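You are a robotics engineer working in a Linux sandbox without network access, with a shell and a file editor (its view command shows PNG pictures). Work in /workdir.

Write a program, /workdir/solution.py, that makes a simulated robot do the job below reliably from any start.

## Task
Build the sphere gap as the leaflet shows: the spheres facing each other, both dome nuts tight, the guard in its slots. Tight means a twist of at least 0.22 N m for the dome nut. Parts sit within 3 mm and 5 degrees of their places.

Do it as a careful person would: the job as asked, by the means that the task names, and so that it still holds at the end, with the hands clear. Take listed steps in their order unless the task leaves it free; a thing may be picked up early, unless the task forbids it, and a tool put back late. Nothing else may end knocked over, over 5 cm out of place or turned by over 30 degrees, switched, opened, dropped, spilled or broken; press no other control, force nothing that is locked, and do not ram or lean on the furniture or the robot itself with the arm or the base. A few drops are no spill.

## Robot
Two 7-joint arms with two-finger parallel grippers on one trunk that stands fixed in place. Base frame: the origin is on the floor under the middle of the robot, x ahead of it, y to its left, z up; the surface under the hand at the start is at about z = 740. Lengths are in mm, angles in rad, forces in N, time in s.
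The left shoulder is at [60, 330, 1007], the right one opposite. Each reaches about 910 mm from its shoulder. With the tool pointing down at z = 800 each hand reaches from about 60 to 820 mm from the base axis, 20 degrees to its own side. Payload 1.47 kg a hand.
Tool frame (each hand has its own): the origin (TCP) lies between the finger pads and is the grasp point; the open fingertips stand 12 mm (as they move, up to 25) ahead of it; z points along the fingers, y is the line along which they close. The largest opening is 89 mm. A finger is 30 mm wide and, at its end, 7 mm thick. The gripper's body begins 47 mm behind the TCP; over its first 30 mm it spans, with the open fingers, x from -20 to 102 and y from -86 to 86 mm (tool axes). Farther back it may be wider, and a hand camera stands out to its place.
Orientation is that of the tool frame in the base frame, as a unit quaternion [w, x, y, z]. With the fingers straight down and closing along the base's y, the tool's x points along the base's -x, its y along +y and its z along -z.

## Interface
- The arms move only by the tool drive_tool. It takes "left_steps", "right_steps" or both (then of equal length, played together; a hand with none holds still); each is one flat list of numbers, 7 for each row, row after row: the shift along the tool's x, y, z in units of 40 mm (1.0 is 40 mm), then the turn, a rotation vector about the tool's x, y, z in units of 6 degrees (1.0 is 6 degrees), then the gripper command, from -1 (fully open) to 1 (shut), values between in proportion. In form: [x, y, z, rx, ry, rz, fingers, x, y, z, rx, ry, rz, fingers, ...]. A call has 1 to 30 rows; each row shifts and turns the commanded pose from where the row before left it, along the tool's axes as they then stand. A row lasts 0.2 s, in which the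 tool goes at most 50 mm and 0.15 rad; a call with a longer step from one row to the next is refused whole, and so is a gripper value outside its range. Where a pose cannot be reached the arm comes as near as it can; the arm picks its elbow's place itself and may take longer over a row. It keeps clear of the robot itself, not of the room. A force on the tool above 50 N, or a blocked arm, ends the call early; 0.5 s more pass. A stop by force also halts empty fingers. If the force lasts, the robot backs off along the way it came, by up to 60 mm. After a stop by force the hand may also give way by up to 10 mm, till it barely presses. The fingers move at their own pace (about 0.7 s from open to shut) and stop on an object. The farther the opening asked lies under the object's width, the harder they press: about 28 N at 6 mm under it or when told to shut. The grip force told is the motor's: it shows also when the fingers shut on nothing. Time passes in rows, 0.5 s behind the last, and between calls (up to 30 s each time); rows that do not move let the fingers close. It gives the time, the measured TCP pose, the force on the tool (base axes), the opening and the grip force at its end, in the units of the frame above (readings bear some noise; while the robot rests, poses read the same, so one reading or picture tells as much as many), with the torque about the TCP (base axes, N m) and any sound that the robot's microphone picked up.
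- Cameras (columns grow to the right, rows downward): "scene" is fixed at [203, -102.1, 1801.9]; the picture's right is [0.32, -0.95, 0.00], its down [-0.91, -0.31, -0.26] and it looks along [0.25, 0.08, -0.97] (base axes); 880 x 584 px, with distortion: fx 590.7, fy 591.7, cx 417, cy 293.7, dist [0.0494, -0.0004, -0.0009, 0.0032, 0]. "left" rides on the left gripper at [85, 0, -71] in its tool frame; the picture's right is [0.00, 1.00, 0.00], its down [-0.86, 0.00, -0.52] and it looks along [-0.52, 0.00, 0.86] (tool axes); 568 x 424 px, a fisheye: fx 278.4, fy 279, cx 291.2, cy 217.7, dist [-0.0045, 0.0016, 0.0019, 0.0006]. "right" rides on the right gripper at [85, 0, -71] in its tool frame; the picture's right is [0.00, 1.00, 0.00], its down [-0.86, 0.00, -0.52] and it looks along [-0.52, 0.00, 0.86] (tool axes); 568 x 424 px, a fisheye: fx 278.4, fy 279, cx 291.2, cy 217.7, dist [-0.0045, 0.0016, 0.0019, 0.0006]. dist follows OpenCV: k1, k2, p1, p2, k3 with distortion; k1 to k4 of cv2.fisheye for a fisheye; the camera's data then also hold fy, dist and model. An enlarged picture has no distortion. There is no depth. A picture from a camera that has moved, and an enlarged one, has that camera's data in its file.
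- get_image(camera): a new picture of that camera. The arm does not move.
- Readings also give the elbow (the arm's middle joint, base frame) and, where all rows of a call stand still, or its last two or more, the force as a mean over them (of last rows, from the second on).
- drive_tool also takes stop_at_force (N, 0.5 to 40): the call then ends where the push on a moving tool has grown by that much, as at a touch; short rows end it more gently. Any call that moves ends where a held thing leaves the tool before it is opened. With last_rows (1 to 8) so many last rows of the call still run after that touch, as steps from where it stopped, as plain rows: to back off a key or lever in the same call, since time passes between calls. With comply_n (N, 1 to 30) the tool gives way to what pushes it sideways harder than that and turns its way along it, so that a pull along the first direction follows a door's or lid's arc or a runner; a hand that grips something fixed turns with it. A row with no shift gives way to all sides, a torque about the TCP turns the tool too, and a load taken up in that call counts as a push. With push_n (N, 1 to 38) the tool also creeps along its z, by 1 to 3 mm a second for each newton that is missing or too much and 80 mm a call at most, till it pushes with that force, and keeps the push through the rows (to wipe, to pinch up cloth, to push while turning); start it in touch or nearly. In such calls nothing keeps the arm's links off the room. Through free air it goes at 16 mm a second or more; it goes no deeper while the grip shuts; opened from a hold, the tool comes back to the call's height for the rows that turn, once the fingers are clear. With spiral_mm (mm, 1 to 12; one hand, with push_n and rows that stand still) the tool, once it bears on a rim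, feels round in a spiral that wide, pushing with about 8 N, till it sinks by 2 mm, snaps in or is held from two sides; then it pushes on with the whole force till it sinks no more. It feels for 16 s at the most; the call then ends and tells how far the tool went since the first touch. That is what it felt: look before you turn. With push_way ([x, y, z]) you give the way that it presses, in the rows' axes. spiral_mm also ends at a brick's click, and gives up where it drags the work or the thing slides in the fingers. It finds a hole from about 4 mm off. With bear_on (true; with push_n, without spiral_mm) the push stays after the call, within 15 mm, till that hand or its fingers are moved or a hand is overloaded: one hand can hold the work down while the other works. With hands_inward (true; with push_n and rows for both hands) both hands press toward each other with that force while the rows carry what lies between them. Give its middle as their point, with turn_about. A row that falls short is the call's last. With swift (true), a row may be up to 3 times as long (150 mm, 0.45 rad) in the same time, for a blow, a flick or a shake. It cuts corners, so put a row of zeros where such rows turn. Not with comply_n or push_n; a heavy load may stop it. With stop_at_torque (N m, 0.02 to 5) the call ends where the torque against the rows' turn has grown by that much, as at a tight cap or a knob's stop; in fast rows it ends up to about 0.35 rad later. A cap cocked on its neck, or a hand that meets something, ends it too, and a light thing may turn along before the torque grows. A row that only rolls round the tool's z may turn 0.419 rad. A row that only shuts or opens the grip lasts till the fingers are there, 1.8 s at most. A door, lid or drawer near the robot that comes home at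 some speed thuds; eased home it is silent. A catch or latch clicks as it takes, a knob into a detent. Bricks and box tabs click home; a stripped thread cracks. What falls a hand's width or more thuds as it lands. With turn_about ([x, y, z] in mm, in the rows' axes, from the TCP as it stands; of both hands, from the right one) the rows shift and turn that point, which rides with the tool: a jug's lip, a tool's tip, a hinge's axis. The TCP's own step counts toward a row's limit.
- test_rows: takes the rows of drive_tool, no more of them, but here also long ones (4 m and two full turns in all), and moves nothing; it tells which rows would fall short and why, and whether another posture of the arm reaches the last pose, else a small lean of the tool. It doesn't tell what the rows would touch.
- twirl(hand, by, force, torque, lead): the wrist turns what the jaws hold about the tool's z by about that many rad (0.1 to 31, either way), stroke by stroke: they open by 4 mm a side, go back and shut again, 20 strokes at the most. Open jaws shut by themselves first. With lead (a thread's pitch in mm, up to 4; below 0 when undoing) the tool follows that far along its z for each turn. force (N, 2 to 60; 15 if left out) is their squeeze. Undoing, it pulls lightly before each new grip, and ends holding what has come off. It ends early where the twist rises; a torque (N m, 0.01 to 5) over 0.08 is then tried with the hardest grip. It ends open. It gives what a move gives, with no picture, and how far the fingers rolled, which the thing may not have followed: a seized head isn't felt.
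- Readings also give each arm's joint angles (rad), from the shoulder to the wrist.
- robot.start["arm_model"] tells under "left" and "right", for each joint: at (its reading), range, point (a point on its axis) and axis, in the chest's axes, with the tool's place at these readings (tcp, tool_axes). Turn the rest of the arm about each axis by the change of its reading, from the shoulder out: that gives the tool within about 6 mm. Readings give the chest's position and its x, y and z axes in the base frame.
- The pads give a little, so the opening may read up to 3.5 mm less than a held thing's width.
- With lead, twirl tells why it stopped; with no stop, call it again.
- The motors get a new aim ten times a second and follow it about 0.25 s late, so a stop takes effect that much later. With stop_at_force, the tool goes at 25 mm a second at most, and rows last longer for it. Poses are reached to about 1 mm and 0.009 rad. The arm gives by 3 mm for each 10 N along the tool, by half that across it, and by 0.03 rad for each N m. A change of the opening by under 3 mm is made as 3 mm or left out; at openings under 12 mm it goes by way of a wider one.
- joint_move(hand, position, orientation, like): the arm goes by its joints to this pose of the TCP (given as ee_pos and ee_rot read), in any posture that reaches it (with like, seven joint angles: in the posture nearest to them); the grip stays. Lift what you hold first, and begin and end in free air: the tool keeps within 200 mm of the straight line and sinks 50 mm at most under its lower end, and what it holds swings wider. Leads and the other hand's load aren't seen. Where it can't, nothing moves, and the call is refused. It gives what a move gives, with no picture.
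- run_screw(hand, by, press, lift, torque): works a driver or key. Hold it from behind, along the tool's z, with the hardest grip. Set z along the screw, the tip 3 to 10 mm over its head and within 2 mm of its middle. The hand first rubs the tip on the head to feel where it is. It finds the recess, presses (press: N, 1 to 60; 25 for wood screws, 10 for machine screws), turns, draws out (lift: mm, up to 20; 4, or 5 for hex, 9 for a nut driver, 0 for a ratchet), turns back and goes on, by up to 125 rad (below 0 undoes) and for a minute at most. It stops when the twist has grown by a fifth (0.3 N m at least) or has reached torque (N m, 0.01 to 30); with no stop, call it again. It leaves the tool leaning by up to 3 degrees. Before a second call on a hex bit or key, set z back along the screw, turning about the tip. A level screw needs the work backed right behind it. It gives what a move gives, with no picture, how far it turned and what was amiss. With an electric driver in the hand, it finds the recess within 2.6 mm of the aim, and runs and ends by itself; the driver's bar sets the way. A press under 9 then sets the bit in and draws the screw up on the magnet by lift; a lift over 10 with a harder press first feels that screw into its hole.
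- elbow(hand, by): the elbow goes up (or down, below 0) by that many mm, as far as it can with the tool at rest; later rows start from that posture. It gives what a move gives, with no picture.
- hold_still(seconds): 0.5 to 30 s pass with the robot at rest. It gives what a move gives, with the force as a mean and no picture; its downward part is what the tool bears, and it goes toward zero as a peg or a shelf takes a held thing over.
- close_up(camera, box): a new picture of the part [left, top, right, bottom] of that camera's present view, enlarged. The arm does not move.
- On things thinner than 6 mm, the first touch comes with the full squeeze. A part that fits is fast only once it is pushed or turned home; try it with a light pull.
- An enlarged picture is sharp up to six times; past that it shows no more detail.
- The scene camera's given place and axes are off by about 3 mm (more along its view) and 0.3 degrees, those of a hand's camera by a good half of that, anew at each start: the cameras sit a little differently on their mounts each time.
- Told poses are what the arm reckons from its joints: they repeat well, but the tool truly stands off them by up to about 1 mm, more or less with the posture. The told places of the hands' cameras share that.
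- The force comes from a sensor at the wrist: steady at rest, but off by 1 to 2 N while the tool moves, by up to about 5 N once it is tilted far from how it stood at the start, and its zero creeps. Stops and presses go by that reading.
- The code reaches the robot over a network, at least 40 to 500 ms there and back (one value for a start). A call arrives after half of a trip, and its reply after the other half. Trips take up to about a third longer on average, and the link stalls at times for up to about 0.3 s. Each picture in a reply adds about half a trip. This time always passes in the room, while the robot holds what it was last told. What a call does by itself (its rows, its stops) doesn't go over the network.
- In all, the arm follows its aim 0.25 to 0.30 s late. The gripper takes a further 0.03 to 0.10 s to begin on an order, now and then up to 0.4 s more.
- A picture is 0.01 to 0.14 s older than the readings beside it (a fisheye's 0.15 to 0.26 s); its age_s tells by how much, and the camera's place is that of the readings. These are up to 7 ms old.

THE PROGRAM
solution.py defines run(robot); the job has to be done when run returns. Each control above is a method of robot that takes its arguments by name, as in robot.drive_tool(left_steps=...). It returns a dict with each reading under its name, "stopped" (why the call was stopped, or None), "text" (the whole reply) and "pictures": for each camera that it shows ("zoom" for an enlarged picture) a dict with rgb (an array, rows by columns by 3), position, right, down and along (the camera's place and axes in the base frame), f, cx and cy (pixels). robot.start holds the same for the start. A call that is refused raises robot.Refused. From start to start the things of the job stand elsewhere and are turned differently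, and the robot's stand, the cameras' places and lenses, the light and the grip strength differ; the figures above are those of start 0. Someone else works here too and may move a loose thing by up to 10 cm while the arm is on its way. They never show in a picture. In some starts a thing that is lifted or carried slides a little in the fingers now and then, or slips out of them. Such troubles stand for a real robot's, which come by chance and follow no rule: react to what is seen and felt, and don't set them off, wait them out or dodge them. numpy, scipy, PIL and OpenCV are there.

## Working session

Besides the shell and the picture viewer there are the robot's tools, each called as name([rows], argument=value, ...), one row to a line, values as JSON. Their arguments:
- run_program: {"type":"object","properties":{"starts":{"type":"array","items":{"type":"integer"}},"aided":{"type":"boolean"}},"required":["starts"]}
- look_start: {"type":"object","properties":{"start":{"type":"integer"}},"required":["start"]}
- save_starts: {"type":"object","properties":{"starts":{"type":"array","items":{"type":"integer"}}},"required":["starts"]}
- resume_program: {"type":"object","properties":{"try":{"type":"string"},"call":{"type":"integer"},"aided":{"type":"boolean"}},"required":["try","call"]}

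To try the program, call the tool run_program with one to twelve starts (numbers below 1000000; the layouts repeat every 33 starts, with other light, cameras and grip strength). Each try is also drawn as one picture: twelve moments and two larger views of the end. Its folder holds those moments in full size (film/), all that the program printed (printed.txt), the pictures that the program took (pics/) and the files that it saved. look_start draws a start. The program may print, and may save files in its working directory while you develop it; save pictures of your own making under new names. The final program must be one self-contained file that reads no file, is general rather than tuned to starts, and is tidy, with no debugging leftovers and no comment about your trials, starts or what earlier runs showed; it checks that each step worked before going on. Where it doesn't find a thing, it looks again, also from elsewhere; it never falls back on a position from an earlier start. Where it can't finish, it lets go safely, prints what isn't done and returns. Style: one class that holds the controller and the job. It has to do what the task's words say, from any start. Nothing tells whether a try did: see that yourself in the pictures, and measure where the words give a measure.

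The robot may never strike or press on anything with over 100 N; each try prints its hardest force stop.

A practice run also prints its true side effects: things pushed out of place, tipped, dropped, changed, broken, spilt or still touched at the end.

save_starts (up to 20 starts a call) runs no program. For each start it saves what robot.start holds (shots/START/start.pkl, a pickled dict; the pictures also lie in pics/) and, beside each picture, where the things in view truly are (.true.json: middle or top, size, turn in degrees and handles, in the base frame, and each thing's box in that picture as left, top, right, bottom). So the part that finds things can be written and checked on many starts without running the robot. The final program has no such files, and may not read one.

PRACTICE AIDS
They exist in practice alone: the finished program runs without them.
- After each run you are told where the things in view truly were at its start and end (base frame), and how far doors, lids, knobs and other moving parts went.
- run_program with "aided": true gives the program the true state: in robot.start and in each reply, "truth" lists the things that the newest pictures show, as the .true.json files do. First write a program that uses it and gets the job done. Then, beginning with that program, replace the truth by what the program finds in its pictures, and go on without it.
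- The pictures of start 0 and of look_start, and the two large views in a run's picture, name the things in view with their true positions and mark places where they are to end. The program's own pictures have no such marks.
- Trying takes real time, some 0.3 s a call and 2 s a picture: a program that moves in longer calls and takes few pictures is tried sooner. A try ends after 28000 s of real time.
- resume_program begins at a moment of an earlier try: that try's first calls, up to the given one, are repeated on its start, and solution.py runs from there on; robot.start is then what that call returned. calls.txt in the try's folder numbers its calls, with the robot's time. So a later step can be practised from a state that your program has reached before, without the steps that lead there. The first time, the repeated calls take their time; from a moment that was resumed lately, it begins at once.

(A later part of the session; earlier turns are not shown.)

```bash
cd /workdir/dev && cat e_plan.py
```

```text
# ---------------------------------------------------------------- where things belong

STEPS = {"post": 2, "electrode": 2, "nut": 2, "guard": 1}
POST_SEAT, ROD_HEIGHT, NUT_HEIGHT, NUT_TRAVEL, GUARD_SEAT = 16.0, 111.0, 120.0, 4.0, 14.0
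ENTRY = {"post": 18.0, "electrode": 18.0, "nut": 4.0, "guard": 9.0}
# The tilts at which a nut stays put, and one from which it falls back on its feet.
NUT_RESTS, SELF_RIGHTING = (0, 107, 146, 180), 30


def thing(kind, frame, fixed=False, model=None):
    """Something on the bench. A fixed one is not to be moved: furniture or a part in its seat."""
    return Record(kind=kind, shape=model or SHAPES[kind], frame=frame, fixed=fixed, tight=False, views=[])


def middle_of(item):
    return carry(item.frame, item.shape.middle[None])[0]


def nearness(item, places):
    """How near a thing comes to any of the places, seen from above."""
    points = np.array([place.frame[:2, 3] for place in places])
    return length(carry(item.frame, item.shape.cloud)[:, None, :2] - points).min()


def settle(item):
    """Sets a thing that all but stands upright quite so, and one that all but rests on the table on it."""
    if item.kind == "electrode":
        item.frame[2, 3] += np.clip(TABLE - carry(item.frame, item.shape.skin)[:, 2].min(), 0, 3.5)
    elif item.kind != "leaflet" and tilt_of(item.frame[:3, 2]) < (15 if item.kind == "nut" else 4):
        pivot = pose(middle_of(item))
        item.frame = pivot @ pose(turn=np.cross(item.frame[:3, 2], UP)) @ inverse(pivot) @ item.frame
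        if item.frame[2, 3] < TABLE + 3:
            item.frame[2, 3] = TABLE


def tilt_of(axes):
    """The angle in degrees between the vertical and these directions."""
    return np.degrees(np.arccos(np.clip(axes[..., 2], -1, 1)))


def seats(kind, base, things):
    """Where parts of a kind belong, each place with the thing that bears it there."""
    if kind == "guard":
        return [Record(frame=raised(base.frame, GUARD_SEAT), bearer=base)]
    found = []
    for side in (1, -1):
        socket = base.frame @ pose((side * SOCKET_X, 0, POST_SEAT)) @ spin("z", 90 + side * 90)
        if kind == "post":
            found.append(Record(frame=socket, bearer=base))
        for post in things:
            if kind != "post" and post.kind == "post" and post.fixed and sits(post, socket, 3):
                top = post.frame @ spin("z", 180 * (post.frame[:3, 0] @ socket[:3, 0] < 0))
                rod = pose(UP * ROD_HEIGHT) @ spin("y", 90)
                found.append(Record(frame=top @ (rod if kind == "electrode" else pose(UP * NUT_HEIGHT)), bearer=post))
    return found


def sits(part, frame, slack=1.0):
    """Whether a part is at the given place, allowing for its symmetry and a nut's travel."""
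    miss = middle_of(part) - carry(frame, part.shape.middle[None])[0]
    off, askew = inverse(frame) @ part.frame, 0.0
    if part.kind == "nut":
        miss[2] -= np.clip(miss[2], -NUT_TRAVEL, 0)
    else:
        askew = max(tilt_of(off[:3, 2]), 0 if KINDS[part.kind].round else np.degrees(abs(off[1, 0])))
    return max(length(miss[:2]) / 2.5, abs(miss[2]) / 4, askew / 4) < slack


def open_seats(kind, base, things):
    return [seat for seat in seats(kind, base, things)
            if not any(part.kind == kind and part.fixed and sits(part, seat.frame, 3) for part in things)]


def in_leaflet(points, things):
    """Whether points lie in or behind the leaflet, whose pictures show parts too."""
    for item in things:
        if item.kind == "leaflet":
            across, behind, _ = carry(inverse(item.frame), points).T
            return (np.abs(across) < item.shape.half[0]) & (behind > -8)
    return np.zeros(len(points), bool)


def things_in(views, base, before):
    """All things that the views show. Seated parts keep what was known of them if they still show
    or are clamped by a tight nut."""
    def stays(part):
        return (any(nut.tight and length((nut.frame - part.frame)[:2, 3]) < 10 for nut in before)
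                or likeness(part.shape, part.frame[None], views)[0] > (0.4 if part.kind == "nut" else 0.18))

    claim(base, views)
    things = [base] + [part for part in before if part.fixed and part.kind in STEPS and stays(part)]
    for part in things[1:]:
        claim(part, views)
    for kind in ("leaflet", "holder", "guard", "post", "electrode", "nut"):
        model, known = SHAPES[kind], KINDS[kind]
        count = STEPS.get(kind, 1) - sum(item.kind == kind for item in things)
        if not count:
            continue
        places = carry(base.frame, grid(np.arange(-410, 361, known.step), np.arange(-290, 221, known.step), 0))
        likely = (open_seats(kind, base, things) if kind in STEPS else []) + [old for old in before if old.kind == kind]
        frames = np.array([*candidates(kind, places[~in_leaflet(places, things)], views, 2 * count + 1),
                           *(climbed(known, model, place.frame, views, 0.3) for place in likely)])
        frames = list(frames[~in_leaflet(carry(frames, model.middle[None])[:, 0], things)])
        for _ in range(min(count, len(frames))):
            scores = likeness(model, np.array(frames), views)
            if scores.max() < 0.27:
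                break
            item = thing(kind, frames.pop(scores.argmax()), kind not in STEPS)
            item.frame, _ = fitted(model, item.frame, views, things, 5,
                                   known.spread + (0, 0, 0.3, 0.002, 0.002, 0.002), pose(middle_of(item)))
            settle(item)
            things.append(item)
            claim(item, views)
    return things


def studied(part, wide_views, others):
    """The pose of a part that is not upright, tried in its enlarged views with all rolls."""
    slack, pivot = (5, 5, 5, 0.15, 0.15, 0.15), pose(middle_of(part))
    fits = [fitted(part.shape, part.frame @ pose(UP * along) @ spin("z", roll), part.views, others, 7, slack, pivot)
            for roll in range(0, 1 if KINDS[part.kind].round else 180, 20) for along in (-7, 0, 7)]
    frame = max(fits, key=lambda fit: fit[1])[0]
    return fitted(part.shape, frame, part.views + wide_views, others, 3, slack, pivot)[0]


def way_up(nut, view, others):
    """The pose in which a nut rests on what is under it, judged from a close view."""
    middle, points, fits = middle_of(nut), scenery(others).points, []
    floor = points[(length(points[:, :2] - middle[:2]) < 8) & (points[:, 2] < middle[2]), 2].max(initial=TABLE)
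    view = Record(**{**vars(view), "tones": cv2.GaussianBlur(view.tones, (0, 0), 1.5)})
    for tilt, way, yaw in product(NUT_RESTS, (UP, middle - view.camera[:3, 3]), range(0, 360, 20)):
        rest = spin("z", yaw) @ pose((2, 0, 0)) @ spin("y", tilt) @ pose(-nut.shape.middle)
        pivot = pose(middle + way * (floor - carry(rest, nut.shape.skin)[:, 2].min() - middle[2]) / way[2])
        fits.append(fitted(nut.shape, pivot @ rest, [view], others, 7, (5, 5, 1, 0.03, 0.03, 0.2), pivot))
    frame = max(fits, key=lambda fit: fit[1])[0]
    return nut.frame if tilt_of((inverse(nut.frame) @ frame)[:3, 2]) < 10 else frame


def level_roll(frame):
    """The turn about a frame's z, in degrees, that brings its y level or, if it is upright, square."""
    x, y = (0.02, 0, 1) @ frame[:3, :2]
    return np.degrees(np.arctan2(y, x))


def alike(part, frame):
    """The poses in which a part looks as it does in the given one."""
    if KINDS[part.kind].round:
        rolls = level_roll(frame) - level_roll(part.frame) + np.arange(0, 360, 15)
    else:
        rolls = np.array([0, 180])
    return frame @ poses((0, 0, 0), np.outer(np.radians(rolls), UP))


def parking(part, base, things, lean=None):
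    """Free places on the table for a part, at its usual rest or with a lean, and their costs."""
    spots = carry(base.frame, grid(np.arange(-280, 281, 20), np.arange(-60, 161, 20), 0))
    others = [item for item in things if item is not part]
    outlines = cKDTree(np.concatenate([carry(item.frame, item.shape.cloud)[:, :2] for item in others]))
    costs = (length(spots - middle_of(part)) + length(spots - base.frame[:3, 3])) / 250
    costs += (np.maximum(110 - outlines.query(spots[:, :2])[0], 0) / 30) ** 2
    costs[length(spots - base.frame[:3, 3]) < 130] = np.inf
    rest = spin("y", -lean) @ spin("z", -level_roll(part.frame)) if lean else KINDS[part.kind].rests[0][0]
    rest = pose(-carry(rest, part.shape.middle[None])[0]) @ rest
    rest = raised(rest, 5 * (lean == SELF_RIGHTING) - carry(rest, part.shape.skin)[:, 2].min())
    found = []
    for _ in range(14):
        best = costs.argmin()
        for yaw in range(0, 360, 20):
            frame = pose(spots[best]) @ spin("z", yaw) @ rest
            points = carry(frame, part.shape.cloud[::5])
            on_table = (np.abs(carry(inverse(base.frame), points)[:, :2] - (0, 40)) < (310, 160)).all()
            if on_table and outlines.query(points[:, :2])[0].min() > 20:
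                found.append(Record(frame=frame, bearer=None, cost=costs[best]))
        costs[length(spots - spots[best]) < 50] = np.inf
    return found


# ---------------------------------------------------------------- room for the hand

MARGINS = {"base": 2.0, "holder": 2.5, "leaflet": 5.0, "next bench": 3.0, "hand": 10.0}
HOVER, TRAVEL_HEIGHT, MOST_TILT, LEVEL = 70.0, TABLE + 225, 62.0, 92.0
NUT_WIDTH, NUT_OPENING = 33.4, 44.0

# Places along the part's axis, width, ways round it, pitches, depths on the pads, cost, whether it is
# good for seating and, for a grip off the axis, how far off.
ALL_ROUND = range(0, 360, 15)
GRIPS = {
    "post": [((98.5,), 24.0, (0, 180), (0, 15, 30, 45), (7.5,), 0.0, True),
             ((98.5,), 24.0, (0, 180), (60, 75, 90), (12,), 0.5, False),
             ((98.5,), 52.0, (90, 270), (0, 15, 30, 45), (9, 5), 1.5, True),
             ((68.8, 75.0, 55.8), 37.6, ALL_ROUND, (45, 60, 75, 90, 120), (9, 13, 6), 1.0, False)],
    "electrode": [((-45.0, -51.0), 23.6, ALL_ROUND, (-90, -75, -105, -60, -120), (9, 6, 4), 0.0, True),
                  ((2.0, 9.0, -11.0), 9.6, ALL_ROUND, (-90, -70, -110), (9, 6, 4), 1.5, False),
                  ((50.0,), 39.7, ALL_ROUND, (-90, -70, -110), (12,), 6.0, False)],
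    "nut": [((9.5,), NUT_WIDTH, ALL_ROUND, (0, 15, 30), (7,), 0.0, True),
            ((9.5,), NUT_WIDTH, ALL_ROUND, (0, 15, 30), (3.5,), 3.0, True),
            ((12.0,), NUT_WIDTH, ALL_ROUND, (75, 90), (6, 4), 1.0, False),
            ((6.0,), NUT_WIDTH, ALL_ROUND, (135, 150), (6,), 1.0, False)],
    "guard": [((135.0,), 68.0, (0, 180), (0, 15, 30), (12,), 0.0, True),
              ((135.0, 110.0), 68.0, (0, 180), (45, 60, 75, 90), (12, -10), 1.0, False),
              ((135.0,), 80.0, (90, 270), (45, 60, 75, 90), (12,), 2.0, False),
              ((157.0,), 21.6, ALL_ROUND, (0, 25, 45, 90), (7,), 3.0, False),
              ((89.0, 112.0, 62.0), 4.0, (0, 180), (45, 60, 75, 90, 110), (-14,), 3.0, False, SLOT_Y, -SLOT_Y)],
}


def grips_on(part, seating, lean):
    """The ways to hold a part that is to be set down with a lean: the tool's pose in the
    part's frame, the width and a cost, which counts the tool's least tilt at the end too."""
    found = []
    for alongs, width, ways, pitches, depths, cost, good, *asides in GRIPS[part.kind]:
        first, both_ways = level_roll(part.frame) * (ways is ALL_ROUND), sorted({*pitches, *-np.array(pitches)})
        for along, aside, way, pitch, depth in product(alongs, asides or [0], ways, both_ways, depths):
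            tool = (pose((0, aside, along)) @ spin("z", first + way) @ spin("y", pitch) @ DOWNWARD
                    @ pose(UP * (depth - tip_lead(width))))
            tilt, later = tilt_of(-(part.frame @ tool)[:3, 2]), abs(abs(pitch) - lean)
            if tilt < MOST_TILT and later < LEVEL and (good or not seating):
                flaws = 0.3 * (pitch not in pitches) + 0.8 * depths.index(depth) + 1.2 * (along != alongs[0])
                found.append(Record(tool=tool, width=width, depth=depth, later=later,
                                    cost=cost + flaws + (tilt ** 2 + later ** 2) / 625))
    return sorted(found, key=lambda grip: grip.cost)


@lru_cache(maxsize=None)
def hand_solids(width, opening, swept=0.0):
    """The room that the hand takes between two openings, and as it backs off by swept mm."""
    solids = packed(hand_pieces(width) + (hand_pieces(opening)[:10] if opening != width else []))
    solids.middle[:, 2] -= swept / 2
    solids.half[:, 2] += swept / 2
    return solids


def scenery(things, care=1.0):
    """Things as points, with the margin that is to be kept from each thing and from the table."""
    clouds = [carry(item.frame, item.shape.cloud) for item in things]
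    margins = [MARGINS.get(item.kind, 2.0 if item.fixed else 4.0) for item in things]
    return Record(points=np.concatenate(clouds), margins=care * np.array(margins + [1.5]),
                  owners=np.repeat(np.arange(len(things)), [len(cloud) for cloud in clouds]),
                  loose=np.array([not item.fixed for item in things] + [False]))


def gaps(solids, frame, scene, far=40.0):
    """The gap between solids in a frame and each thing of a scene; the table comes last."""
    local = (scene.points - frame[:3, 3]) @ frame[:3, :3]
    low, high = (solids.middle - solids.half).min(0), (solids.middle + solids.half).max(0)
    near = ((local > low - far) & (local < high + far)).all(1)
    result = np.full(len(scene.margins), far)
    np.minimum.at(result, scene.owners[near], distance(solids, local[near]))
    drop = solids.half * np.abs(frame[2, :3])
    drop = length(drop * solids.round) + (drop * ~solids.round).sum(1)
    result[-1] = (carry(frame, solids.middle)[:, 2] - drop).min() - TABLE
    return result


def crowding(solids, frame, scene):
    """A cost for how near solids come to things; infinite within a margin."""
    room = gaps(solids, frame, scene) / scene.margins - 1
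    return np.inf if room.min() < 0 else 0.6 * np.minimum(scene.margins, 5) @ np.maximum(1 - room / 3, 0) ** 2


def picks(part, scene, seating, lean):
    """The grips for which there is room round a part, the cheapest first."""
    found, itself = [], scenery([part])
    for grip in grips_on(part, seating, lean):
        tool, options = part.frame @ grip.tool, []
        if len(found) > 12 and grip.cost > np.median([pick.cost for pick in found]) + 3:
            break
        if gaps(hand_solids(grip.width, grip.width), tool, itself, 2.0)[0] < -1.5:
            continue
        for spare, cost in ((20, 0.0), (11, 1.5), (7, 3.5)):
            opening = min(grip.width + spare, FULL_OPENING)
            if gaps(hand_solids(opening, opening, HOVER), tool, itself, 5.0)[0] > 2.5:
                options.append((cost + crowding(hand_solids(grip.width, opening, HOVER), tool, scene), opening))
        if options and min(options)[0] < np.inf:
            found.append(Record(**{**vars(grip), "cost": grip.cost + min(options)[0]}, opening=min(options)[1]))
    return sorted(found, key=lambda pick: pick.cost)


# ---------------------------------------------------------------- ways for the arm

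WRIST, FULL_REACH = 247.0, 715.0


def backed(tool, by):
    return tool @ pose(-UP * by)


def shoulder_of(arm):
    return carry(arm.chest, arm.points[:1])[0]


def reach_for(arm, tools):
    """The way from the shoulder to the wrist."""
    return carry(tools, np.array([(0, 0, -WRIST)]))[..., 0, :] - shoulder_of(arm)


def within_reach(arm, tool):
    """A tool pose as it is or, if it would stretch the arm, with the wrist tipped towards the shoulder."""
    pivot, way = pose(tool[:3, 3]), reach_for(arm, tool)
    turn = unit(np.cross(way, UP)) * max(length(way) + 10 - FULL_REACH, 0) / WRIST
    return pivot @ pose(turn=turn) @ inverse(pivot) @ tool


def strain(arm, tools):
    """A cost for stretching the arm; infinite too far out or with the camera turned right at the shoulder."""
    ways = reach_for(arm, tools)
    fine = (length(ways) < FULL_REACH) & ((unit(ways * (1, 1, 0)) * tools[..., :3, 0]).sum(-1) > -0.96)
    return np.where(fine, (np.maximum(length(ways) + 45 - FULL_REACH, 0) / 20) ** 2, np.inf)


def best_leg(arm, joints, start, end):
    """The straight way between two tool poses, turning the other way round if that has more room."""
    swing, ways = wrapped(lean_and_yaw(end)[1] - lean_and_yaw(start)[1]), []
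    for laps in (0, -int(np.sign(swing))):
        extent = length(end[:3, 3] - start[:3, 3]) + 120 * abs(swing + 2 * np.pi * laps)
        path = between(start, end, np.linspace(0, 1, 3 + int(extent / 16)), laps)
        reached, room = follow(arm, joints, path[::-3][::-1])
        ways.append(Record(path=path, laps=laps, joints=reached, end=end, room=room, slow=False))
        if room > 0 or abs(swing) < 0.1:
            break
    return max(ways, key=lambda way: way.room)


def leg(arm, joints, start, end):
    """A straight way between two tool poses that the arm can go, or None."""
    way = best_leg(arm, joints, start, end)
    return way if way.room > -arm.leeway else None


def legs_through(arm, joints, stops):
    """The legs from each tool pose to the next, or None if the arm can't go them all."""
    legs = []
    for start, end in zip(stops, stops[1:]):
        legs.append(leg(arm, legs[-1].joints if legs else joints, start, end))
        if not legs[-1]:
            return None
    return legs


def forearm_is_clear(arm, legs, scene):
    """Whether the forearm and the wrist keep off the table and the things at the ends of these legs."""
    joints = [carry(arm.chest, arm_state(arm, way.joints)[1]) for way in legs]
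    line = np.concatenate([np.r_[np.linspace(points[3], points[5], 6), points[6:]] for points in joints])
    return line[:, 2].min() > TABLE + 70 and length(scene.points[::3, None] - line).min() > 70


def stays_clear(bodies, path, scene, spare=None):
    """Whether bodies that ride with the tool keep clear along a path: by spare mm more than the
    margins or, without that, no less than at the path's lower end, its bearers there aside."""
    for solids, offset in bodies:
        if spare is None:
            least = gaps(solids, min(path[0], path[-1], key=lambda tool: tool[2, 3]) @ offset, scene)
            least = np.where(~scene.loose & (least < 1), -np.inf, np.minimum(least - 1.5, scene.margins))
        else:
            least = scene.margins + spare
        if any((gaps(solids, tool @ offset, scene) < least).any() for tool in path):
            return False
    return True


def route(arm, joints, start, end, bodies, scene, lifts=(0, 0), height=0.0):
    """A way up, across and down again as three legs, as near to the given height as may be."""
    floors, too_high = (start[2, 3] + lifts[0], end[2, 3] + lifts[1]), [np.inf]
    tops = np.arange(min(floors), max(*floors, TABLE + 370), 18.0)
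    for top in tops[np.argsort(np.abs(tops - height - 9))]:
        corners = [raised(tool, max(top, floor) - tool[2, 3]) for tool, floor in zip((start, end), floors)]
        if top > min(too_high) or len(too_high) > 3 or not stays_clear(bodies, corners, scene, 10):
            continue
        legs = legs_through(arm, joints, [start, *corners, end])
        if not legs:
            too_high.append(top)
        elif stays_clear(bodies, legs[1].path, scene, 10):
            upright = [between(one.path[0], one.end, np.linspace(0, 1, 2 * len(one.path))) for one in legs[::2]]
            return legs if all(stays_clear(bodies, path, scene) for path in upright) else None
    return None


def astride(start, end, axis):
    """Stops for the top-heavy guard close over the table: to an end of the base, then astride the
    post along the electrodes' axis."""
    first, last = (raised(tool, end[2, 3] + 22 - tool[2, 3]) for tool in (start, end))
    along = (start - end)[:3, 3] @ axis
    out = np.copysign(205, along)
    bend, door = pose(axis * (out - along)) @ first, pose(axis * out) @ last
    return [[start, first, *stops, last, end] for stops in ([], [door], [bend, door])]


def late_lifts(start, end, height):
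    """Stops for a nut, which rolls far if it falls far: close over the table, and up only beside its post."""
    last, back = raised(end, height), (start - end)[:3, 3] * (1, 1, 0)
    for lift, aside, swing in product((25, 50), (110, 135, 160), (0, 25, -25, 50, -50, 75, -75)):
        if aside < length(back) - 15:
            first, door = raised(start, lift), pose(spin("z", swing)[:3, :3] @ unit(back) * aside) @ last
            yield [start, first, raised(door, first[2, 3] - door[2, 3]), door, last, end]


def low_route(arm, joints, choices, bodies, scene, slow=False):
    """The legs through the first of these lists of stops that leaves room on the way."""
    for stops in choices:
        legs = stays_clear(bodies, stops[1:-1], scene, 4) and legs_through(arm, joints, stops)
        if legs and stays_clear(bodies, legs[0].path, scene) and all(
                stays_clear(bodies, way.path, scene, 4) for way in legs[1:-1]):
            return [Record(**{**vars(way), "slow": slow}) for way in legs]
    return None


def set_downs(arm, part, grip, places, scene, count, most=4):
    """The best ways to set a part, held by a grip, at one of the places."""
    frames = np.concatenate([alike(part, place.frame) for place in places])
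    owners = np.repeat(np.arange(len(places)), len(frames) // len(places))
    tools, start = frames @ grip.tool, part.frame @ grip.tool
    tilts = tilt_of(-tools[:, :3, 2])
    costs = (np.array([getattr(place, "cost", 0.0) for place in places])[owners] + (tilts ** 2 - grip.later ** 2) / 625
             + 0.2 * (1 - tools[:, :3, 0] @ start[:3, 0]) + length(tools[:, :3, 3] - start[:3, 3]) / 400)
    costs += np.where(tilts > LEVEL, np.inf, strain(arm, tools))
    solids, found = hand_solids(grip.width, min(grip.width + 12, FULL_OPENING), HOVER), []
    for index in np.argsort(costs)[:count]:
        if costs[index] < np.inf and len(found) < most:
            cost = costs[index] + crowding(solids, tools[index], scene)
            if cost < np.inf and (gaps(part.shape.solids, frames[index], scene) > 4)[scene.loose].all():
                found.append(Record(place=places[owners[index]], frame=frames[index], cost=cost))
    return sorted(found, key=lambda option: option.cost)


def carrying(arm, joints, part, grip, option, scene):
    """The legs on which a held part goes to its place, if the hand can also leave it there."""
    start, end = part.frame @ grip.tool, option.frame @ grip.tool
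    bodies = [(hand_solids(grip.width, grip.width), np.eye(4)), (part.shape.solids, inverse(grip.tool))]
    legs, height = None, ENTRY[part.kind] + 22
    if option.place.bearer and part.kind == "guard":
        legs = low_route(arm, joints, astride(start, end, option.frame[:3, 0]), bodies, scene, slow=True)
    if option.place.bearer and part.kind == "nut":
        legs = low_route(arm, joints, late_lifts(start, end, height), bodies, scene)
    legs = legs or route(arm, joints, start, end, bodies, scene, (25, height))
    away = legs and leg(arm, legs[-1].joints, end, backed(end, HOVER))
    return legs if away and forearm_is_clear(arm, [legs[-1], away], scene) else None


def fetching(arm, joints, tool, part, grip, scene, everything):
    """The legs on which the empty hand gets to hover before a part, and the last one in to it."""
    goal = part.frame @ grip.tool
    bodies = [(hand_solids(grip.opening, FULL_OPENING), np.eye(4))]
    legs = route(arm, joints, tool, backed(goal, HOVER), bodies, everything, height=TRAVEL_HEIGHT)
    last = legs and leg(arm, legs[-1].joints, backed(goal, HOVER), goal)
    return legs + [last] if last and forearm_is_clear(arm, [legs[-1], last], scene) else None


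def over_nut(nut, yaw, height):
    """The tool upright over a nut on its stud, with the fingertips that high over the nut's seat."""
    height += TABLE + POST_SEAT + NUT_HEIGHT - NUT_TRAVEL + tip_lead(NUT_WIDTH)
    return pose((*nut.frame[:2, 3], height)) @ spin("z", yaw) @ DOWNWARD


def resting_pose(hand, base, arm, ahead=-150, aside=340, yaw=294):
    """A pose high over the bench, from the base's middle; the right hand mirrors the left."""
    shoulder, side = shoulder_of(arm)[:2], HANDS[hand]
    way = base[:2] + (ahead, side * aside) - shoulder
    place = shoulder + unit(way) * np.clip(length(way), 260, 590)
    return pose((*place, TABLE + 335)) @ spin("z", side * yaw) @ DOWNWARD
```

run_program(starts=[370,416,430,431,432,433])

```text
start 370: the program ran to its end; ended at 694 s after 471 calls; force stops 0; side effects: none; picture: runs/048_start370/film.png
truly, at the start (base frame, mm): electrode post middle [326.0, 183.0, 802.0], turned -29.0 degrees; sphere electrode middle [347.0, 55.0, 757.0], turned -10.0 degrees; electrode post middle [399.0, -23.0, 802.0], turned 148.0 degrees; sphere electrode middle [442.0, 180.0, 757.0], turned 23.0 degrees; spark guard middle [523.0, -260.0, 824.0], turned 20.0 degrees; dome nut middle [572.0, 68.0, 752.0], turned -111.0 degrees; dome nut middle [322.0, -75.0, 752.0], turned -179.0 degrees; arrester housing middle [510.0, -370.0, 791.0], turned -90.0 degrees; electrode holder middle [470.0, 272.0, 760.0], turned -90.0 degrees; varistor middle [390.0, -350.0, 751.0], turned -90.0 degrees; varistor middle [390.0, -420.0, 751.0], turned -90.0 degrees; varistor middle [510.0, -470.0, 751.0], turned -90.0 degrees; varistor middle [390.0, -490.0, 751.0], turned -90.0 degrees; leaflet middle [718.0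, 38.0, 873.0], turned -87.0 degrees
truly, at the end (base frame, mm): electrode post middle [490.0, 115.0, 818.0], turned -91.0 degrees; sphere electrode middle [490.0, 111.0, 867.0], turned -92.0 degrees; electrode post middle [490.0, -35.0, 818.0], turned 89.0 degrees; sphere electrode middle [490.0, -31.0, 867.0], turned 89.0 degrees; spark guard middle [490.0, 40.0, 838.0], turned 90.0 degrees; dome nut middle [490.0, -35.0, 884.0], turned -144.0 degrees; dome nut middle [490.0, 115.0, 884.0], turned -168.0 degrees; varistor middle [390.0, -350.0, 751.0], turned -90.0 degrees; arrester housing middle [510.0, -370.0, 791.0], turned -90.0 degrees; varistor middle [390.0, -420.0, 751.0], turned -90.0 degrees; electrode holder middle [470.0, 272.0, 760.0], turned -90.0 degrees; varistor middle [390.0, -490.0, 751.0], turned -90.0 degrees; varistor middle [510.0, -470.0, 751.0], turned -90.0 degrees
The sphere gap is built.

start 416: the program ran to its end; ended at 478 s after 295 calls; force stops 0; side effects: gap sphere0 on the floor; picture: runs/048_start416/film.png
truly, at the start (base frame, mm): electrode post middle [271.0, 301.0, 802.0], turned -133.0 degrees; sphere electrode middle [316.0, 180.0, 762.0], turned 76.0 degrees; electrode post middle [534.0, 39.0, 802.0], turned 128.0 degrees; sphere electrode middle [394.0, 47.0, 766.0], turned -36.0 degrees; spark guard middle [482.0, -197.0, 824.0], turned 54.0 degrees; dome nut middle [288.0, -141.0, 752.0], turned 59.0 degrees; dome nut middle [271.0, -222.0, 752.0], turned -21.0 degrees; arrester housing middle [460.0, -370.0, 791.0], turned -90.0 degrees; electrode holder middle [434.0, 268.0, 760.0], turned -94.0 degrees; varistor middle [340.0, -350.0, 751.0], turned -90.0 degrees; varistor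 middle [340.0, -420.0, 751.0], turned -90.0 degrees; varistor middle [460.0, -470.0, 751.0], turned -90.0 degrees; leaflet middle [674.0, 40.0, 873.0], turned -90.0 degrees; varistor middle [340.0, -490.0, 751.0], turned -90.0 degrees
truly, at the end (base frame, mm): electrode post middle [440.0, 115.0, 818.0], turned -90.0 degrees; sphere electrode middle [229.0, 288.0, 17.0], turned -25.0 degrees; electrode post middle [440.0, -35.0, 818.0], turned 90.0 degrees; sphere electrode middle [440.0, 110.0, 867.0], turned -90.0 degrees; spark guard middle [482.0, -197.0, 824.0], turned 54.0 degrees; dome nut middle [288.0, -141.0, 752.0], turned 59.0 degrees; dome nut middle [271.0, -222.0, 752.0], turned -21.0 degrees; varistor middle [340.0, -350.0, 751.0], turned -90.0 degrees; arrester housing middle [460.0, -370.0, 791.0], turned -90.0 degrees; varistor middle [340.0, -420.0, 751.0], turned -90.0 degrees; electrode holder middle [434.0, 268.0, 760.0], turned -94.0 degrees; varistor middle [340.0, -490.0, 751.0], turned -90.0 degrees; varistor middle [460.0, -470.0, 751.0], turned -90.0 degrees
Trouble: the left hand was stopped: stopped in row 6 (left hand): the held thing left the tool; the commanded pose is now the measured one.
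Trouble: no electrode can be brought to its seat.
Trouble: no electrode can be brought to its seat.
Trouble: no electrode can be brought to its seat.
Trouble: no electrode can be brought to its seat.
Trouble: no electrode can be brought to its seat.
Not done: 1 electrode(s) to seat, 2 nut(s) to seat, 1 guard(s) to seat, 2 nut(s) to tighten.

start 430: the program ran to its end; ended at 541 s after 297 calls; force stops 0; side effects: gap sphere0 on the floor; picture: runs/048_start430/film.png
truly, at the start (base frame, mm): electrode post middle [611.0, 215.0, 812.0], turned -5.0 degrees; sphere electrode middle [394.0, 162.0, 761.0], turned -107.0 degrees; electrode post middle [434.0, -67.0, 802.0], turned 113.0 degrees; sphere electrode middle [638.0, -2.0, 757.0], turned 96.0 degrees; spark guard middle [542.0, -310.0, 824.0], turned 7.0 degrees; dome nut middle [635.0, -325.0, 752.0], turned 76.0 degrees; dome nut middle [423.0, -158.0, 752.0], turned -85.0 degrees; electrode holder middle [506.0, 164.0, 760.0], turned -92.0 degrees; leaflet middle [752.0, -62.0, 873.0], turned -86.0 degrees; varistor middle [440.0, -450.0, 751.0], turned -90.0 degrees; arrester housing middle [560.0, -470.0, 791.0], turned -90.0 degrees
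truly, at the end (base frame, mm): electrode post middle [540.0, 14.0, 818.0], turned -90.0 degrees; sphere electrode middle [428.0, 361.0, 17.0], turned -68.0 degrees; electrode post middle [540.0, -135.0, 818.0], turned 90.0 degrees; sphere electrode middle [540.0, -130.0, 867.0], turned 90.0 degrees; spark guard middle [542.0, -310.0, 824.0], turned 7.0 degrees; dome nut middle [635.0, -325.0, 752.0], turned 76.0 degrees; dome nut middle [423.0, -158.0, 752.0], turned -85.0 degrees; varistor middle [440.0, -450.0, 751.0], turned -90.0 degrees; arrester housing middle [560.0, -470.0, 791.0], turned -90.0 degrees; varistor middle [440.0, -520.0, 751.0], turned -90.0 degrees; electrode holder middle [506.0, 164.0, 760.0], turned -91.0 degrees; varistor middle [440.0, -590.0, 751.0], turned -90.0 degrees; varistor middle [560.0, -570.0, 751.0], turned -90.0 degrees
Trouble: the left hand was stopped: stopped in row 6 (left hand): the held thing left the tool; the commanded pose is now the measured one.
Trouble: no electrode can be brought to its seat.
Trouble: no electrode can be brought to its seat.
Trouble: no electrode can be brought to its seat.
Trouble: no electrode can be brought to its seat.
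Trouble: no electrode can be brought to its seat.
Not done: 1 electrode(s) to seat, 2 nut(s) to seat, 1 guard(s) to seat, 2 nut(s) to tighten.

start 431: the program ran to its end; ended at 620 s after 425 calls; force stops 0; side effects: none; picture: runs/048_start431/film.png
truly, at the start (base frame, mm): electrode post middle [583.0, 100.0, 802.0], turned 162.0 degrees; sphere electrode middle [362.0, 45.0, 757.0], turned -23.0 degrees; electrode post middle [450.0, 285.0, 812.0], turned -69.0 degrees; sphere electrode middle [327.0, 180.0, 761.0], turned -160.0 degrees; spark guard middle [518.0, -235.0, 824.0], turned -74.0 degrees; dome nut middle [336.0, -149.0, 752.0], turned -148.0 degrees; dome nut middle [361.0, -339.0, 752.0], turned -29.0 degrees; electrode holder middle [431.0, 238.0, 760.0], turned -94.0 degrees; arrester housing middle [510.0, -420.0, 791.0], turned -90.0 degrees; varistor middle [390.0, -400.0, 751.0], turned -90.0 degrees; leaflet middle [724.0, -10.0, 873.0], turned -90.0 degrees; varistor middle [390.0, -470.0, 751.0], turned -90.0 degrees
truly, at the end (base frame, mm): electrode post middle [490.0, 65.0, 818.0], turned 89.0 degrees; sphere electrode middle [490.0, 60.0, 867.0], turned -91.0 degrees; electrode post middle [490.0, -85.0, 818.0], turned -91.0 degrees; sphere electrode middle [490.0, -81.0, 867.0], turned 87.0 degrees; spark guard middle [490.0, -11.0, 838.0], turned -90.0 degrees; dome nut middle [490.0, -85.0, 884.0], turned -148.0 degrees; dome nut middle [490.0, 65.0, 884.0], turned -24.0 degrees; varistor middle [390.0, -400.0, 751.0], turned -90.0 degrees; arrester housing middle [510.0, -420.0, 791.0], turned -90.0 degrees; varistor middle [390.0, -470.0, 751.0], turned -90.0 degrees; electrode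 holder middle [431.0, 238.0, 760.0], turned -94.0 degrees; varistor middle [390.0, -540.0, 751.0], turned -90.0 degrees; varistor middle [510.0, -520.0, 751.0], turned -90.0 degrees
The sphere gap is built.

start 432: the program ran to its end; ended at 627 s after 414 calls; force stops 0; side effects: none; picture: runs/048_start432/film.png
truly, at the start (base frame, mm): electrode post middle [311.0, 285.0, 802.0], turned -99.0 degrees; sphere electrode middle [403.0, -54.0, 757.0], turned 99.0 degrees; electrode post middle [317.0, 161.0, 802.0], turned -33.0 degrees; sphere electrode middle [423.0, 281.0, 777.0], turned -84.0 degrees; spark guard middle [503.0, -161.0, 824.0], turned -20.0 degrees; dome nut middle [450.0, -287.0, 752.0], turned 109.0 degrees; dome nut middle [388.0, -211.0, 752.0], turned 37.0 degrees; arrester housing middle [510.0, -370.0, 791.0], turned -90.0 degrees; varistor middle [390.0, -350.0, 751.0], turned -90.0 degrees; electrode holder middle [427.0, 286.0, 760.0], turned -84.0 degrees; varistor middle [390.0, -420.0, 751.0], turned -90.0 degrees; leaflet middle [733.0, 43.0, 873.0], turned -85.0 degrees; varistor middle [510.0, -470.0, 751.0], turned -90.0 degrees; varistor middle [390.0, -490.0, 751.0], turned -90.0 degrees
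truly, at the end (base frame, mm): electrode post middle [490.0, -36.0, 818.0], turned -90.0 degrees; sphere electrode middle [491.0, -31.0, 867.0], turned 88.0 degrees; electrode post middle [490.0, 115.0, 818.0], turned -91.0 degrees; sphere electrode middle [490.0, 111.0, 867.0], turned -91.0 degrees; spark guard middle [490.0, 40.0, 838.0], turned -90.0 degrees; dome nut middle [490.0, 115.0, 884.0], turned 75.0 degrees; dome nut middle [490.0, -36.0, 884.0], turned 32.0 degrees; varistor middle [390.0, -350.0, 751.0], turned -90.0 degrees; arrester housing middle [510.0, -370.0, 791.0], turned -90.0 degrees; electrode holder middle [427.0, 286.0, 760.0], turned -84.0 degrees; varistor middle [390.0, -420.0, 751.0], turned -90.0 degrees; varistor middle [390.0, -490.0, 751.0], turned -90.0 degrees; varistor middle [510.0, -470.0, 751.0], turned -90.0 degrees
The sphere gap is built.

start 433: the program ran to its end; ended at 591 s after 411 calls; force stops 0; side effects: none; picture: runs/048_start433/film.png
truly, at the start (base frame, mm): electrode post middle [545.0, 259.0, 802.0], turned -13.0 degrees; sphere electrode middle [375.0, 23.0, 763.0], turned -164.0 degrees; electrode post middle [408.0, 179.0, 802.0], turned 28.0 degrees; sphere electrode middle [624.0, 40.0, 757.0], turned 78.0 degrees; spark guard middle [551.0, -130.0, 824.0], turned -64.0 degrees; dome nut middle [360.0, -57.0, 752.0], turned 103.0 degrees; dome nut middle [377.0, 108.0, 752.0], turned 171.0 degrees; leaflet middle [751.0, -9.0, 873.0], turned -87.0 degrees; arrester housing middle [510.0, -320.0, 791.0], turned -90.0 degrees; varistor middle [390.0, -300.0, 751.0], turned -90.0 degrees; varistor middle [390.0, -370.0, 751.0], turned -90.0 degrees
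truly, at the end (base frame, mm): electrode post middle [490.0, 14.0, 818.0], turned -90.0 degrees; sphere electrode middle [490.0, 19.0, 867.0], turned 90.0 degrees; electrode post middle [490.0, 165.0, 818.0], turned 89.0 degrees; sphere electrode middle [489.0, 160.0, 867.0], turned -91.0 degrees; spark guard middle [490.0, 90.0, 838.0], turned -90.0 degrees; dome nut middle [490.0, 14.0, 884.0], turned 99.0 degrees; dome nut middle [490.0, 165.0, 884.0], turned -180.0 degrees; varistor middle [390.0, -300.0, 751.0], turned -90.0 degrees; arrester housing middle [510.0, -320.0, 791.0], turned -90.0 degrees; varistor middle [390.0, -370.0, 751.0], turned -90.0 degrees; electrode holder middle [433.0, 326.0, 760.0], turned -91.0 degrees; varistor middle [390.0, -440.0, 751.0], turned -90.0 degrees; varistor middle [510.0, -420.0, 751.0], turned -90.0 degrees
The sphere gap is built.
```

```bash
cd /workdir/runs; cat 048_start416/log.txt | head -120
```

```text
  22   20   51 base [439.9  40.3 740. ] {'left': (array([0.7, 1.6, 0.9]), [-0.09, 0.04, 0.02]), 'right': (array([ 0.5,  0.1, -0.9]), [0.02, 0.11, 0.07])}
  24   27   55 JM t: 26.6 left_ee_pos: [314.0, 386.0, 1074.6] left_ee_rot: [0.0, 0.545, 0.839, -0.001] left_force: [0.3, -0.1, -0.1] left_wrist_torque: [0.01, 0.06, -0.01] left_gripper_width: 88.7 left_finger_force: 0.
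  24   27   55  unwound left [-0.3 -0.7  0.   2.4  0.   1.5  1.7] [ 0.1 -0.8 -0.2  2.4 -0.1  1.5  1.9]
  25   28   57 JM t: 28.2 left_ee_pos: [314.1, 385.7, 1074.6] left_ee_rot: [0.0, 0.545, 0.839, -0.001] left_force: [-1.0, -0.2, 0.3] left_wrist_torque: [0.01, -0.15, 0.01] left_gripper_width: 88.7 left_finger_force: 0.
  25   28   57  unwound right [ 0.7 -0.8 -0.3  2.3 -0.2  1.6  2.4] [ 0.1 -0.7  0.   2.4  0.   1.5  2.1]
  25   28   82 survey base[439.9  40.3 756.6] t0 y90; leaflet[654.6  41.1 871.6] t30 y-90; holder[433.8 269.2 760. ] t0 y-94; guard[ 482.1 -197.3  823.8] t0 y54; post[270.3 301.9 802. ] t0 y-133; post[534.2  39.2 802. ] t0 y128; electrode[315.7 180.6 762.4] t80 y76; electrode[394.2  47.3 766.2] t77 y-36; nut[ 288.2 -141.8  751.9] t0 y-115; nut[ 270.5 -223.   751.9] t0 y150
  25   28  110 PLAN PARK left electrode[394.2  47.3 766.2] t77 y-36 -> [279.3   4.3 756.2] cost 3.8 care 1.0 w24 open 44 depth 4 tilt 14/11 yaw -32/-80
  29   60  120  confirm 1.2 ov002 d[ 0.8  0.4 -0.1] r[-0.3  0.4  0.1] met 0.58 n9 fresh 0.59 
  32   64  125  confirm 0.9 ov003 d[ 0.2  0.6 -0.1] r[0.3 0.1 0.1] met 0.63 n2 fresh 0.58 
  36   68  129   shut 24.1 None
  36   68  129  pick True width 24.1 [-0.4, -0.3, 0.3] 
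  41   81  148  sight 3.7 ov004 d[-0.2  0.3  6.8] r[-0.4 -0.1  0. ] met 0.72 n2 w 23.5  
  45   89  157  lower -1.3 [-0.6, 0.3, 0.5] stopped in row 11 
  50   92  163  confirm 1.2 ov005 d[ 0.8 -0.1  0.1] r[-0.3  0.6  0.2] met 0.67 n3 fresh 0.57 
  53  103  172 JM t: 102.6 left_ee_pos: [313.1, 384.2, 1075.2] left_ee_rot: [-0.004, 0.542, 0.841, -0.001] left_force: [-0.3, 0.2, -0.1] left_wrist_torque: [-0.03, -0.05, 0.0] left_gripper_width: 88.7 left_finger_force
  53  103  172  unwound left [ 2.3  0.8 -2.8  2.3  0.3  1.6  1.4] [ 0.1 -0.8 -0.2  2.4 -0.1  1.6  1.9]
  55  103  176  glance g0.59 p0.47 p0.55 e0.59 e0.61 n0.70 n0.68
  55  103  178 PLAN seat right post[534.2  39.2 802. ] t0 y128 -> [440.2 -34.7 756. ] cost 0.3 care 1.0 w24 open 44 depth 8 tilt 0/0 yaw 128/90
  58  110  186  confirm 0.6 ov006 d[-0.3 -0.4 -0.1] r[-0.1 -0.1 -0.2] met 0.57 n9 fresh 0.67 
  61  114  191  confirm 0.4 ov007 d[ 0.  -0.3  0. ] r[-0.1  0.   0.1] met 0.66 n2 fresh 0.60 
  65  119  195   shut 24.1 None
  65  119  195  pick True width 24.1 [-0.1, -0.2, 0.1] 
  69  122  203  sight 1.1 ov008 d[ 0.1  1.1 -2.5] r[ 1.5  0.  -0.1] met 0.49 n2 w 24.1  
  75  128  211  sight 0.8 ov009 d[-0.4 -0.3 -3.1] r[ 1.1  0.4 -0. ] met 0.51 n2 w 24.1  
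  79  136  222  lower 0.7 [-0.2, -0.2, -2.2] stopped in row 18 
  83  139  229  seated post#[440.6 -34.5 818.6] t0 y90 ov010 d[-0.4  0.2 -0. ] r[-0.  -0.1  0.2] met 0.66 n2 
  87  143  235  glance g0.60 p0.47 e0.58 e0.61 n0.68 n0.67
  87  143  236 PLAN seat left post[270.3 301.9 802. ] t0 y-133 -> [439.7 115.3 756. ] cost 1.7 care 1.0 w24 open 44 depth 8 tilt 15/15 yaw -133/-90
  90  148  242  confirm 0.3 ov011 d[ 0.1 -0.  -0. ] r[ 0.1 -0.1  0.3] met 0.55 n9 fresh 0.58 
  93  153  248  confirm 0.2 ov012 d[-0.1  0.   0.1] r[ 0.1 -0.1 -0.2] met 0.59 n2 fresh 0.54 
  97  157  251   shut 24.1 None
  97  157  251  pick True width 24.1 [0.0, 0.0, -0.1] 
 101  162  262  sight 1.4 ov013 d[ 0.1  0.2 -2.7] r[-1.2 -0.1 -0.1] met 0.47 n2 w 24.1  
 107  167  271  sight 1.1 ov014 d[ 0.2 -1.  -3.3] r[-1.9 -0.   0.4] met 0.52 n2 w 24.1  
 111  176  280  lower 0.6 [1.6, 0.6, -2.4] stopped in row 19 
 115  179  285  seated post#[439.5 115.3 818.4] t0 y-90 ov015 d[ 0.1  0.2 -0.2] r[ 0.2 -0.1 -0.1] met 0.65 n2 
 119  182  291  glance g0.60 e0.57 e0.63 n0.69 n0.67
 119  182  298 PLAN seat left electrode[315.7 180.6 762.4] t80 y76 -> [439.6 115.2 867.4] cost 2.1 care 1.0 w24 open 44 depth 9 tilt 5/15 yaw 76/-90
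 122  195  306  confirm 1.5 ov016 d[0.5 0.2 0.6] r[ 0.6  0.1 -0.1] met 0.58 n9 fresh 0.56 
 125  199  311  confirm 2.1 ov017 d[ 0.2  0.6 -0.4] r[-1.3  0.4  0.1] met 0.61 n2 fresh 0.59 
 129  204  315   shut 24.1 None
 129  204  315  pick True width 24.1 [-0.1, 0.8, -0.1] 
 130  206  318 STOP drive_tool stopped in row 6 (left hand): the held thing left the tool; the commanded pose is now the measured one
 130  206  318 TROUBLE in carry_to the left hand was stopped: stopped in row 6 (left hand): the held thing left the tool; the commanded pose is now the measured one ov018 d[ 0.   0.2 -0. ] r[-0.   0.  -0.1] met 0.59 n1
 155  246  366 JM t: 245.7 left_ee_pos: [313.4, 385.6, 1074.9] left_ee_rot: [0.0, 0.546, 0.838, 0.0] left_force: [0.5, 0.3, -0.4] left_wrist_torque: [-0.05, 0.07, 0.02] left_gripper_width: 88.7 left_finger_force: 0.0 l
 155  246  366  unwound left [ 0.6 -0.9 -0.5  2.3 -0.4  1.6  2.3] [ 0.1 -0.8 -0.2  2.4 -0.1  1.5  1.9]
 156  247  367 JM t: 247.3 left_ee_pos: [313.3, 385.8, 1075.1] left_ee_rot: [0.0, 0.546, 0.838, 0.0] left_force: [0.1, 0.3, -0.1] left_wrist_torque: [-0.03, 0.02, 0.0] left_gripper_width: 88.7 left_finger_force: 0.1 le
 156  247  367  unwound right [ 0.7 -0.8 -0.4  2.3 -0.3  1.6  2.5] [ 0.1 -0.7  0.   2.4  0.   1.5  2.1]
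 156  247  378 survey base[439.9  40.3 756.6] t0 y90; post#[439.5 115.3 818.4] t0 y-90; post#[440.6 -34.5 818.6] t0 y90; leaflet[655.   41.1 871.5] t30 y-90; holder[434.1 269.6 760. ] t0 y-94; guard[ 482.3 -197.4  823.8] t0 y54; electrode[281.   -0.8 757. ] t85 y-81; nut[ 287.8 -141.6  751.9] t0 y130; nut[ 270.3 -223.2  751.9] t0 y150
 156  247  393 PLAN seat right electrode[281.   -0.8 757. ] t85 y-81 -> [439.6 115.2 867.4] cost 2.1 care 1.0 w24 open 44 depth 9 tilt 5/1 yaw -81/-90
 159  269  401  confirm 1.3 ov020 d[ 0.7 -0.5 -0.1] r[ 0.1 -0.   0.4] met 0.58 n9 fresh 0.58 
 162  274  406  confirm 0.6 ov021 d[0.2 0.1 0.1] r[0.5 0.1 0.1] met 0.63 n2 fresh 0.59 
 166  278  410   shut 23.2 None
 166  278  410  pick True width 23.2 [0.1, 0.9, 0.3] 
 170  284  420  sight 1.9 ov022 d[0.9 1.1 7.7] r[ 2.1 -0.   0.3] met 0.59 n2 w 23.2  
 176  288  427  sight 1.0 ov023 d[0.1 1.5 2.5] r[ 5.8 -0.  -0.3] met 0.42 n2 w 23.2  
 180  296  437  lower -0.1 [-0.4, 0.5, -0.4] stopped in row 19 
 184  300  443  seated electrode#[439.3 109.9 867. ] t90 y-90 ov024 d[-1.3 -0.3 -0.1] r[-0.3 -0.  -0.3] met 0.67 n2 
 188  307  451  glance g0.59 n0.68 n0.67
 188  307  451 TROUBLE in next_plan no electrode can be brought to its seat None d[ 0.8 -0.8 -0.6] r[ 0.1 -0.   0. ] met 0.67 n1
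 211  339  488 JM t: 338.9 left_ee_pos: [314.6, 385.7, 1076.0] left_ee_rot: [-0.001, 0.545, 0.838, 0.0] left_force: [0.1, 0.5, 0.1] left_wrist_torque: [-0.07, 0.01, 0.0] left_gripper_width: 88.7 left_finger_force: 0.0 
 211  339  488  unwound right [ 0.9 -0.9 -0.4  2.3 -0.3  1.6  2.5] [ 0.1 -0.7  0.   2.4  0.   1.5  2.1]
 211  339  498 survey base[439.9  40.3 756.6] t0 y90; post#[439.5 115.3 818.4] t0 y-90; post#[440.6 -34.5 818.6] t0 y90; electrode#[439.3 109.9 867. ] t90 y-90; leaflet[655.   41.  871.9] t30 y-90; holder[434.2 269.4 760. ] t0 y-94; guard[ 482.2 -197.3  823.8] t0 y53; nut[ 288.2 -141.8  751.9] t0 y125; nut[ 270.4 -223.1  751.9] t0 y145
 211  339  498 TROUBLE in next_plan no electrode can be brought to its seat None d[-0.8 -0.6 -1.3] r[-0.  0. -0.] met 0.64 n8
 234  378  541 JM t: 378.2 left_ee_pos: [314.0, 386.5, 1074.8] left_ee_rot: [0.001, 0.546, 0.838, 0.0] left_force: [0.2, 0.2, 0.2] left_wrist_torque: [-0.01, 0.02, 0.0] left_gripper_width: 88.7 left_finger_force: 0.2 l
 234  378  541  unwound left [ 0.9 -1.  -0.6  2.3 -0.5  1.7  2.4] [ 0.1 -0.8 -0.2  2.4 -0.1  1.5  1.9]
 235  380  542 JM t: 379.6 left_ee_pos: [313.8, 386.6, 1074.8] left_ee_rot: [0.002, 0.546, 0.838, 0.002] left_force: [0.3, 0.2, 0.4] left_wrist_torque: [-0.02, 0.03, 0.0] left_gripper_width: 88.7 left_finger_force: 0.1
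 235  380  542  unwound right [ 0.6 -0.8 -0.3  2.4 -0.2  1.6  2.4] [ 0.1 -0.7  0.   2.4  0.   1.5  2.1]
 235  380  552 survey base[439.9  40.3 756.6] t0 y90; post#[439.5 115.3 818.4] t0 y-90; post#[440.6 -34.5 818.6] t0 y90; electrode#[439.3 109.9 867. ] t90 y-90; leaflet[655.5  41.3 871.8] t30 y-90; holder[433.7 269.6 760. ] t0 y-94; guard[ 482.2 -197.   823.8] t0 y53; nut[ 287.6 -141.4  751.9] t0 y120; nut[ 270.5 -222.9  751.9] t0 y135
 235  380  552 TROUBLE in next_plan no electrode can be brought to its seat None d[-1.  -0.9 -1.7] r[-0.  0. -0.] met 0.64 n8
 258  420  596 JM t: 420.0 left_ee_pos: [315.5, 386.2, 1074.9] left_ee_rot: [-0.002, 0.548, 0.837, 0.002] left_force: [0.2, 0.4, 0.3] left_wrist_torque: [-0.06, 0.02, 0.01] left_gripper_width: 88.7 left_finger_force: 0
 258  420  596  unwound left [ 0.6 -0.9 -0.5  2.3 -0.4  1.6  2.2] [ 0.1 -0.8 -0.2  2.4 -0.1  1.5  1.9]
 259  422  598 JM t: 421.6 left_ee_pos: [315.5, 386.5, 1075.1] left_ee_rot: [-0.001, 0.548, 0.837, 0.001] left_force: [0.2, 0.2, 0.4] left_wrist_torque: [-0.02, 0.01, 0.0] left_gripper_width: 88.7 left_finger_force: 0.
 259  422  598  unwound right [ 0.7 -0.8 -0.3  2.3 -0.2  1.6  2.4] [ 0.1 -0.7  0.   2.4  0.   1.5  2.1]
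 259  422  610 survey base[439.9  40.3 756.6] t0 y90; post#[439.5 115.3 818.4] t0 y-90; post#[440.6 -34.5 818.6] t0 y90; electrode#[439.3 109.9 867. ] t90 y-90; leaflet[654.9  41.2 872. ] t30 y-90; holder[433.8 269.4 760. ] t0 y-94; guard[ 482.2 -197.3  823.8] t0 y54; nut[ 287.6 -141.5  751.9] t0 y-65; nut[ 270.4 -223.1  751.9] t0 y150
 259  422  610 TROUBLE in next_plan no electrode can be brought to its seat None d[-1.1 -0.2 -1.9] r[-0.  0.  0.] met 0.65 n8
 282  461  655 JM t: 460.7 left_ee_pos: [314.7, 385.6, 1074.5] left_ee_rot: [-0.001, 0.547, 0.837, -0.001] left_force: [0.2, 0.0, 0.1] left_wrist_torque: [0.01, 0.02, 0.0] left_gripper_width: 88.7 left_finger_force: 0.
 282  461  655  unwound right [ 0.6 -0.8 -0.3  2.4 -0.2  1.6  2.4] [ 0.1 -0.8  0.   2.4  0.   1.5  2.1]
 282  461  665 survey base[439.9  40.3 756.6] t0 y90; post#[439.5 115.3 818.4] t0 y-90; post#[440.6 -34.5 818.6] t0 y90; electrode#[439.3 109.9 867. ] t90 y-90; leaflet[655.7  41.3 872. ] t30 y-90; holder[434.1 269.6 760. ] t0 y-94; guard[ 482.2 -197.   823.8] t0 y53; nut[ 287.7 -141.4  751.9] t0 y-10; nut[ 270.6 -222.6  751.9] t0 y140
 282  461  665 TROUBLE in next_plan no electrode can be brought to its seat None d[-1.3 -0.4 -1.1] r[-0.  0. -0.] met 0.64 n8
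 290  478  677 END
```

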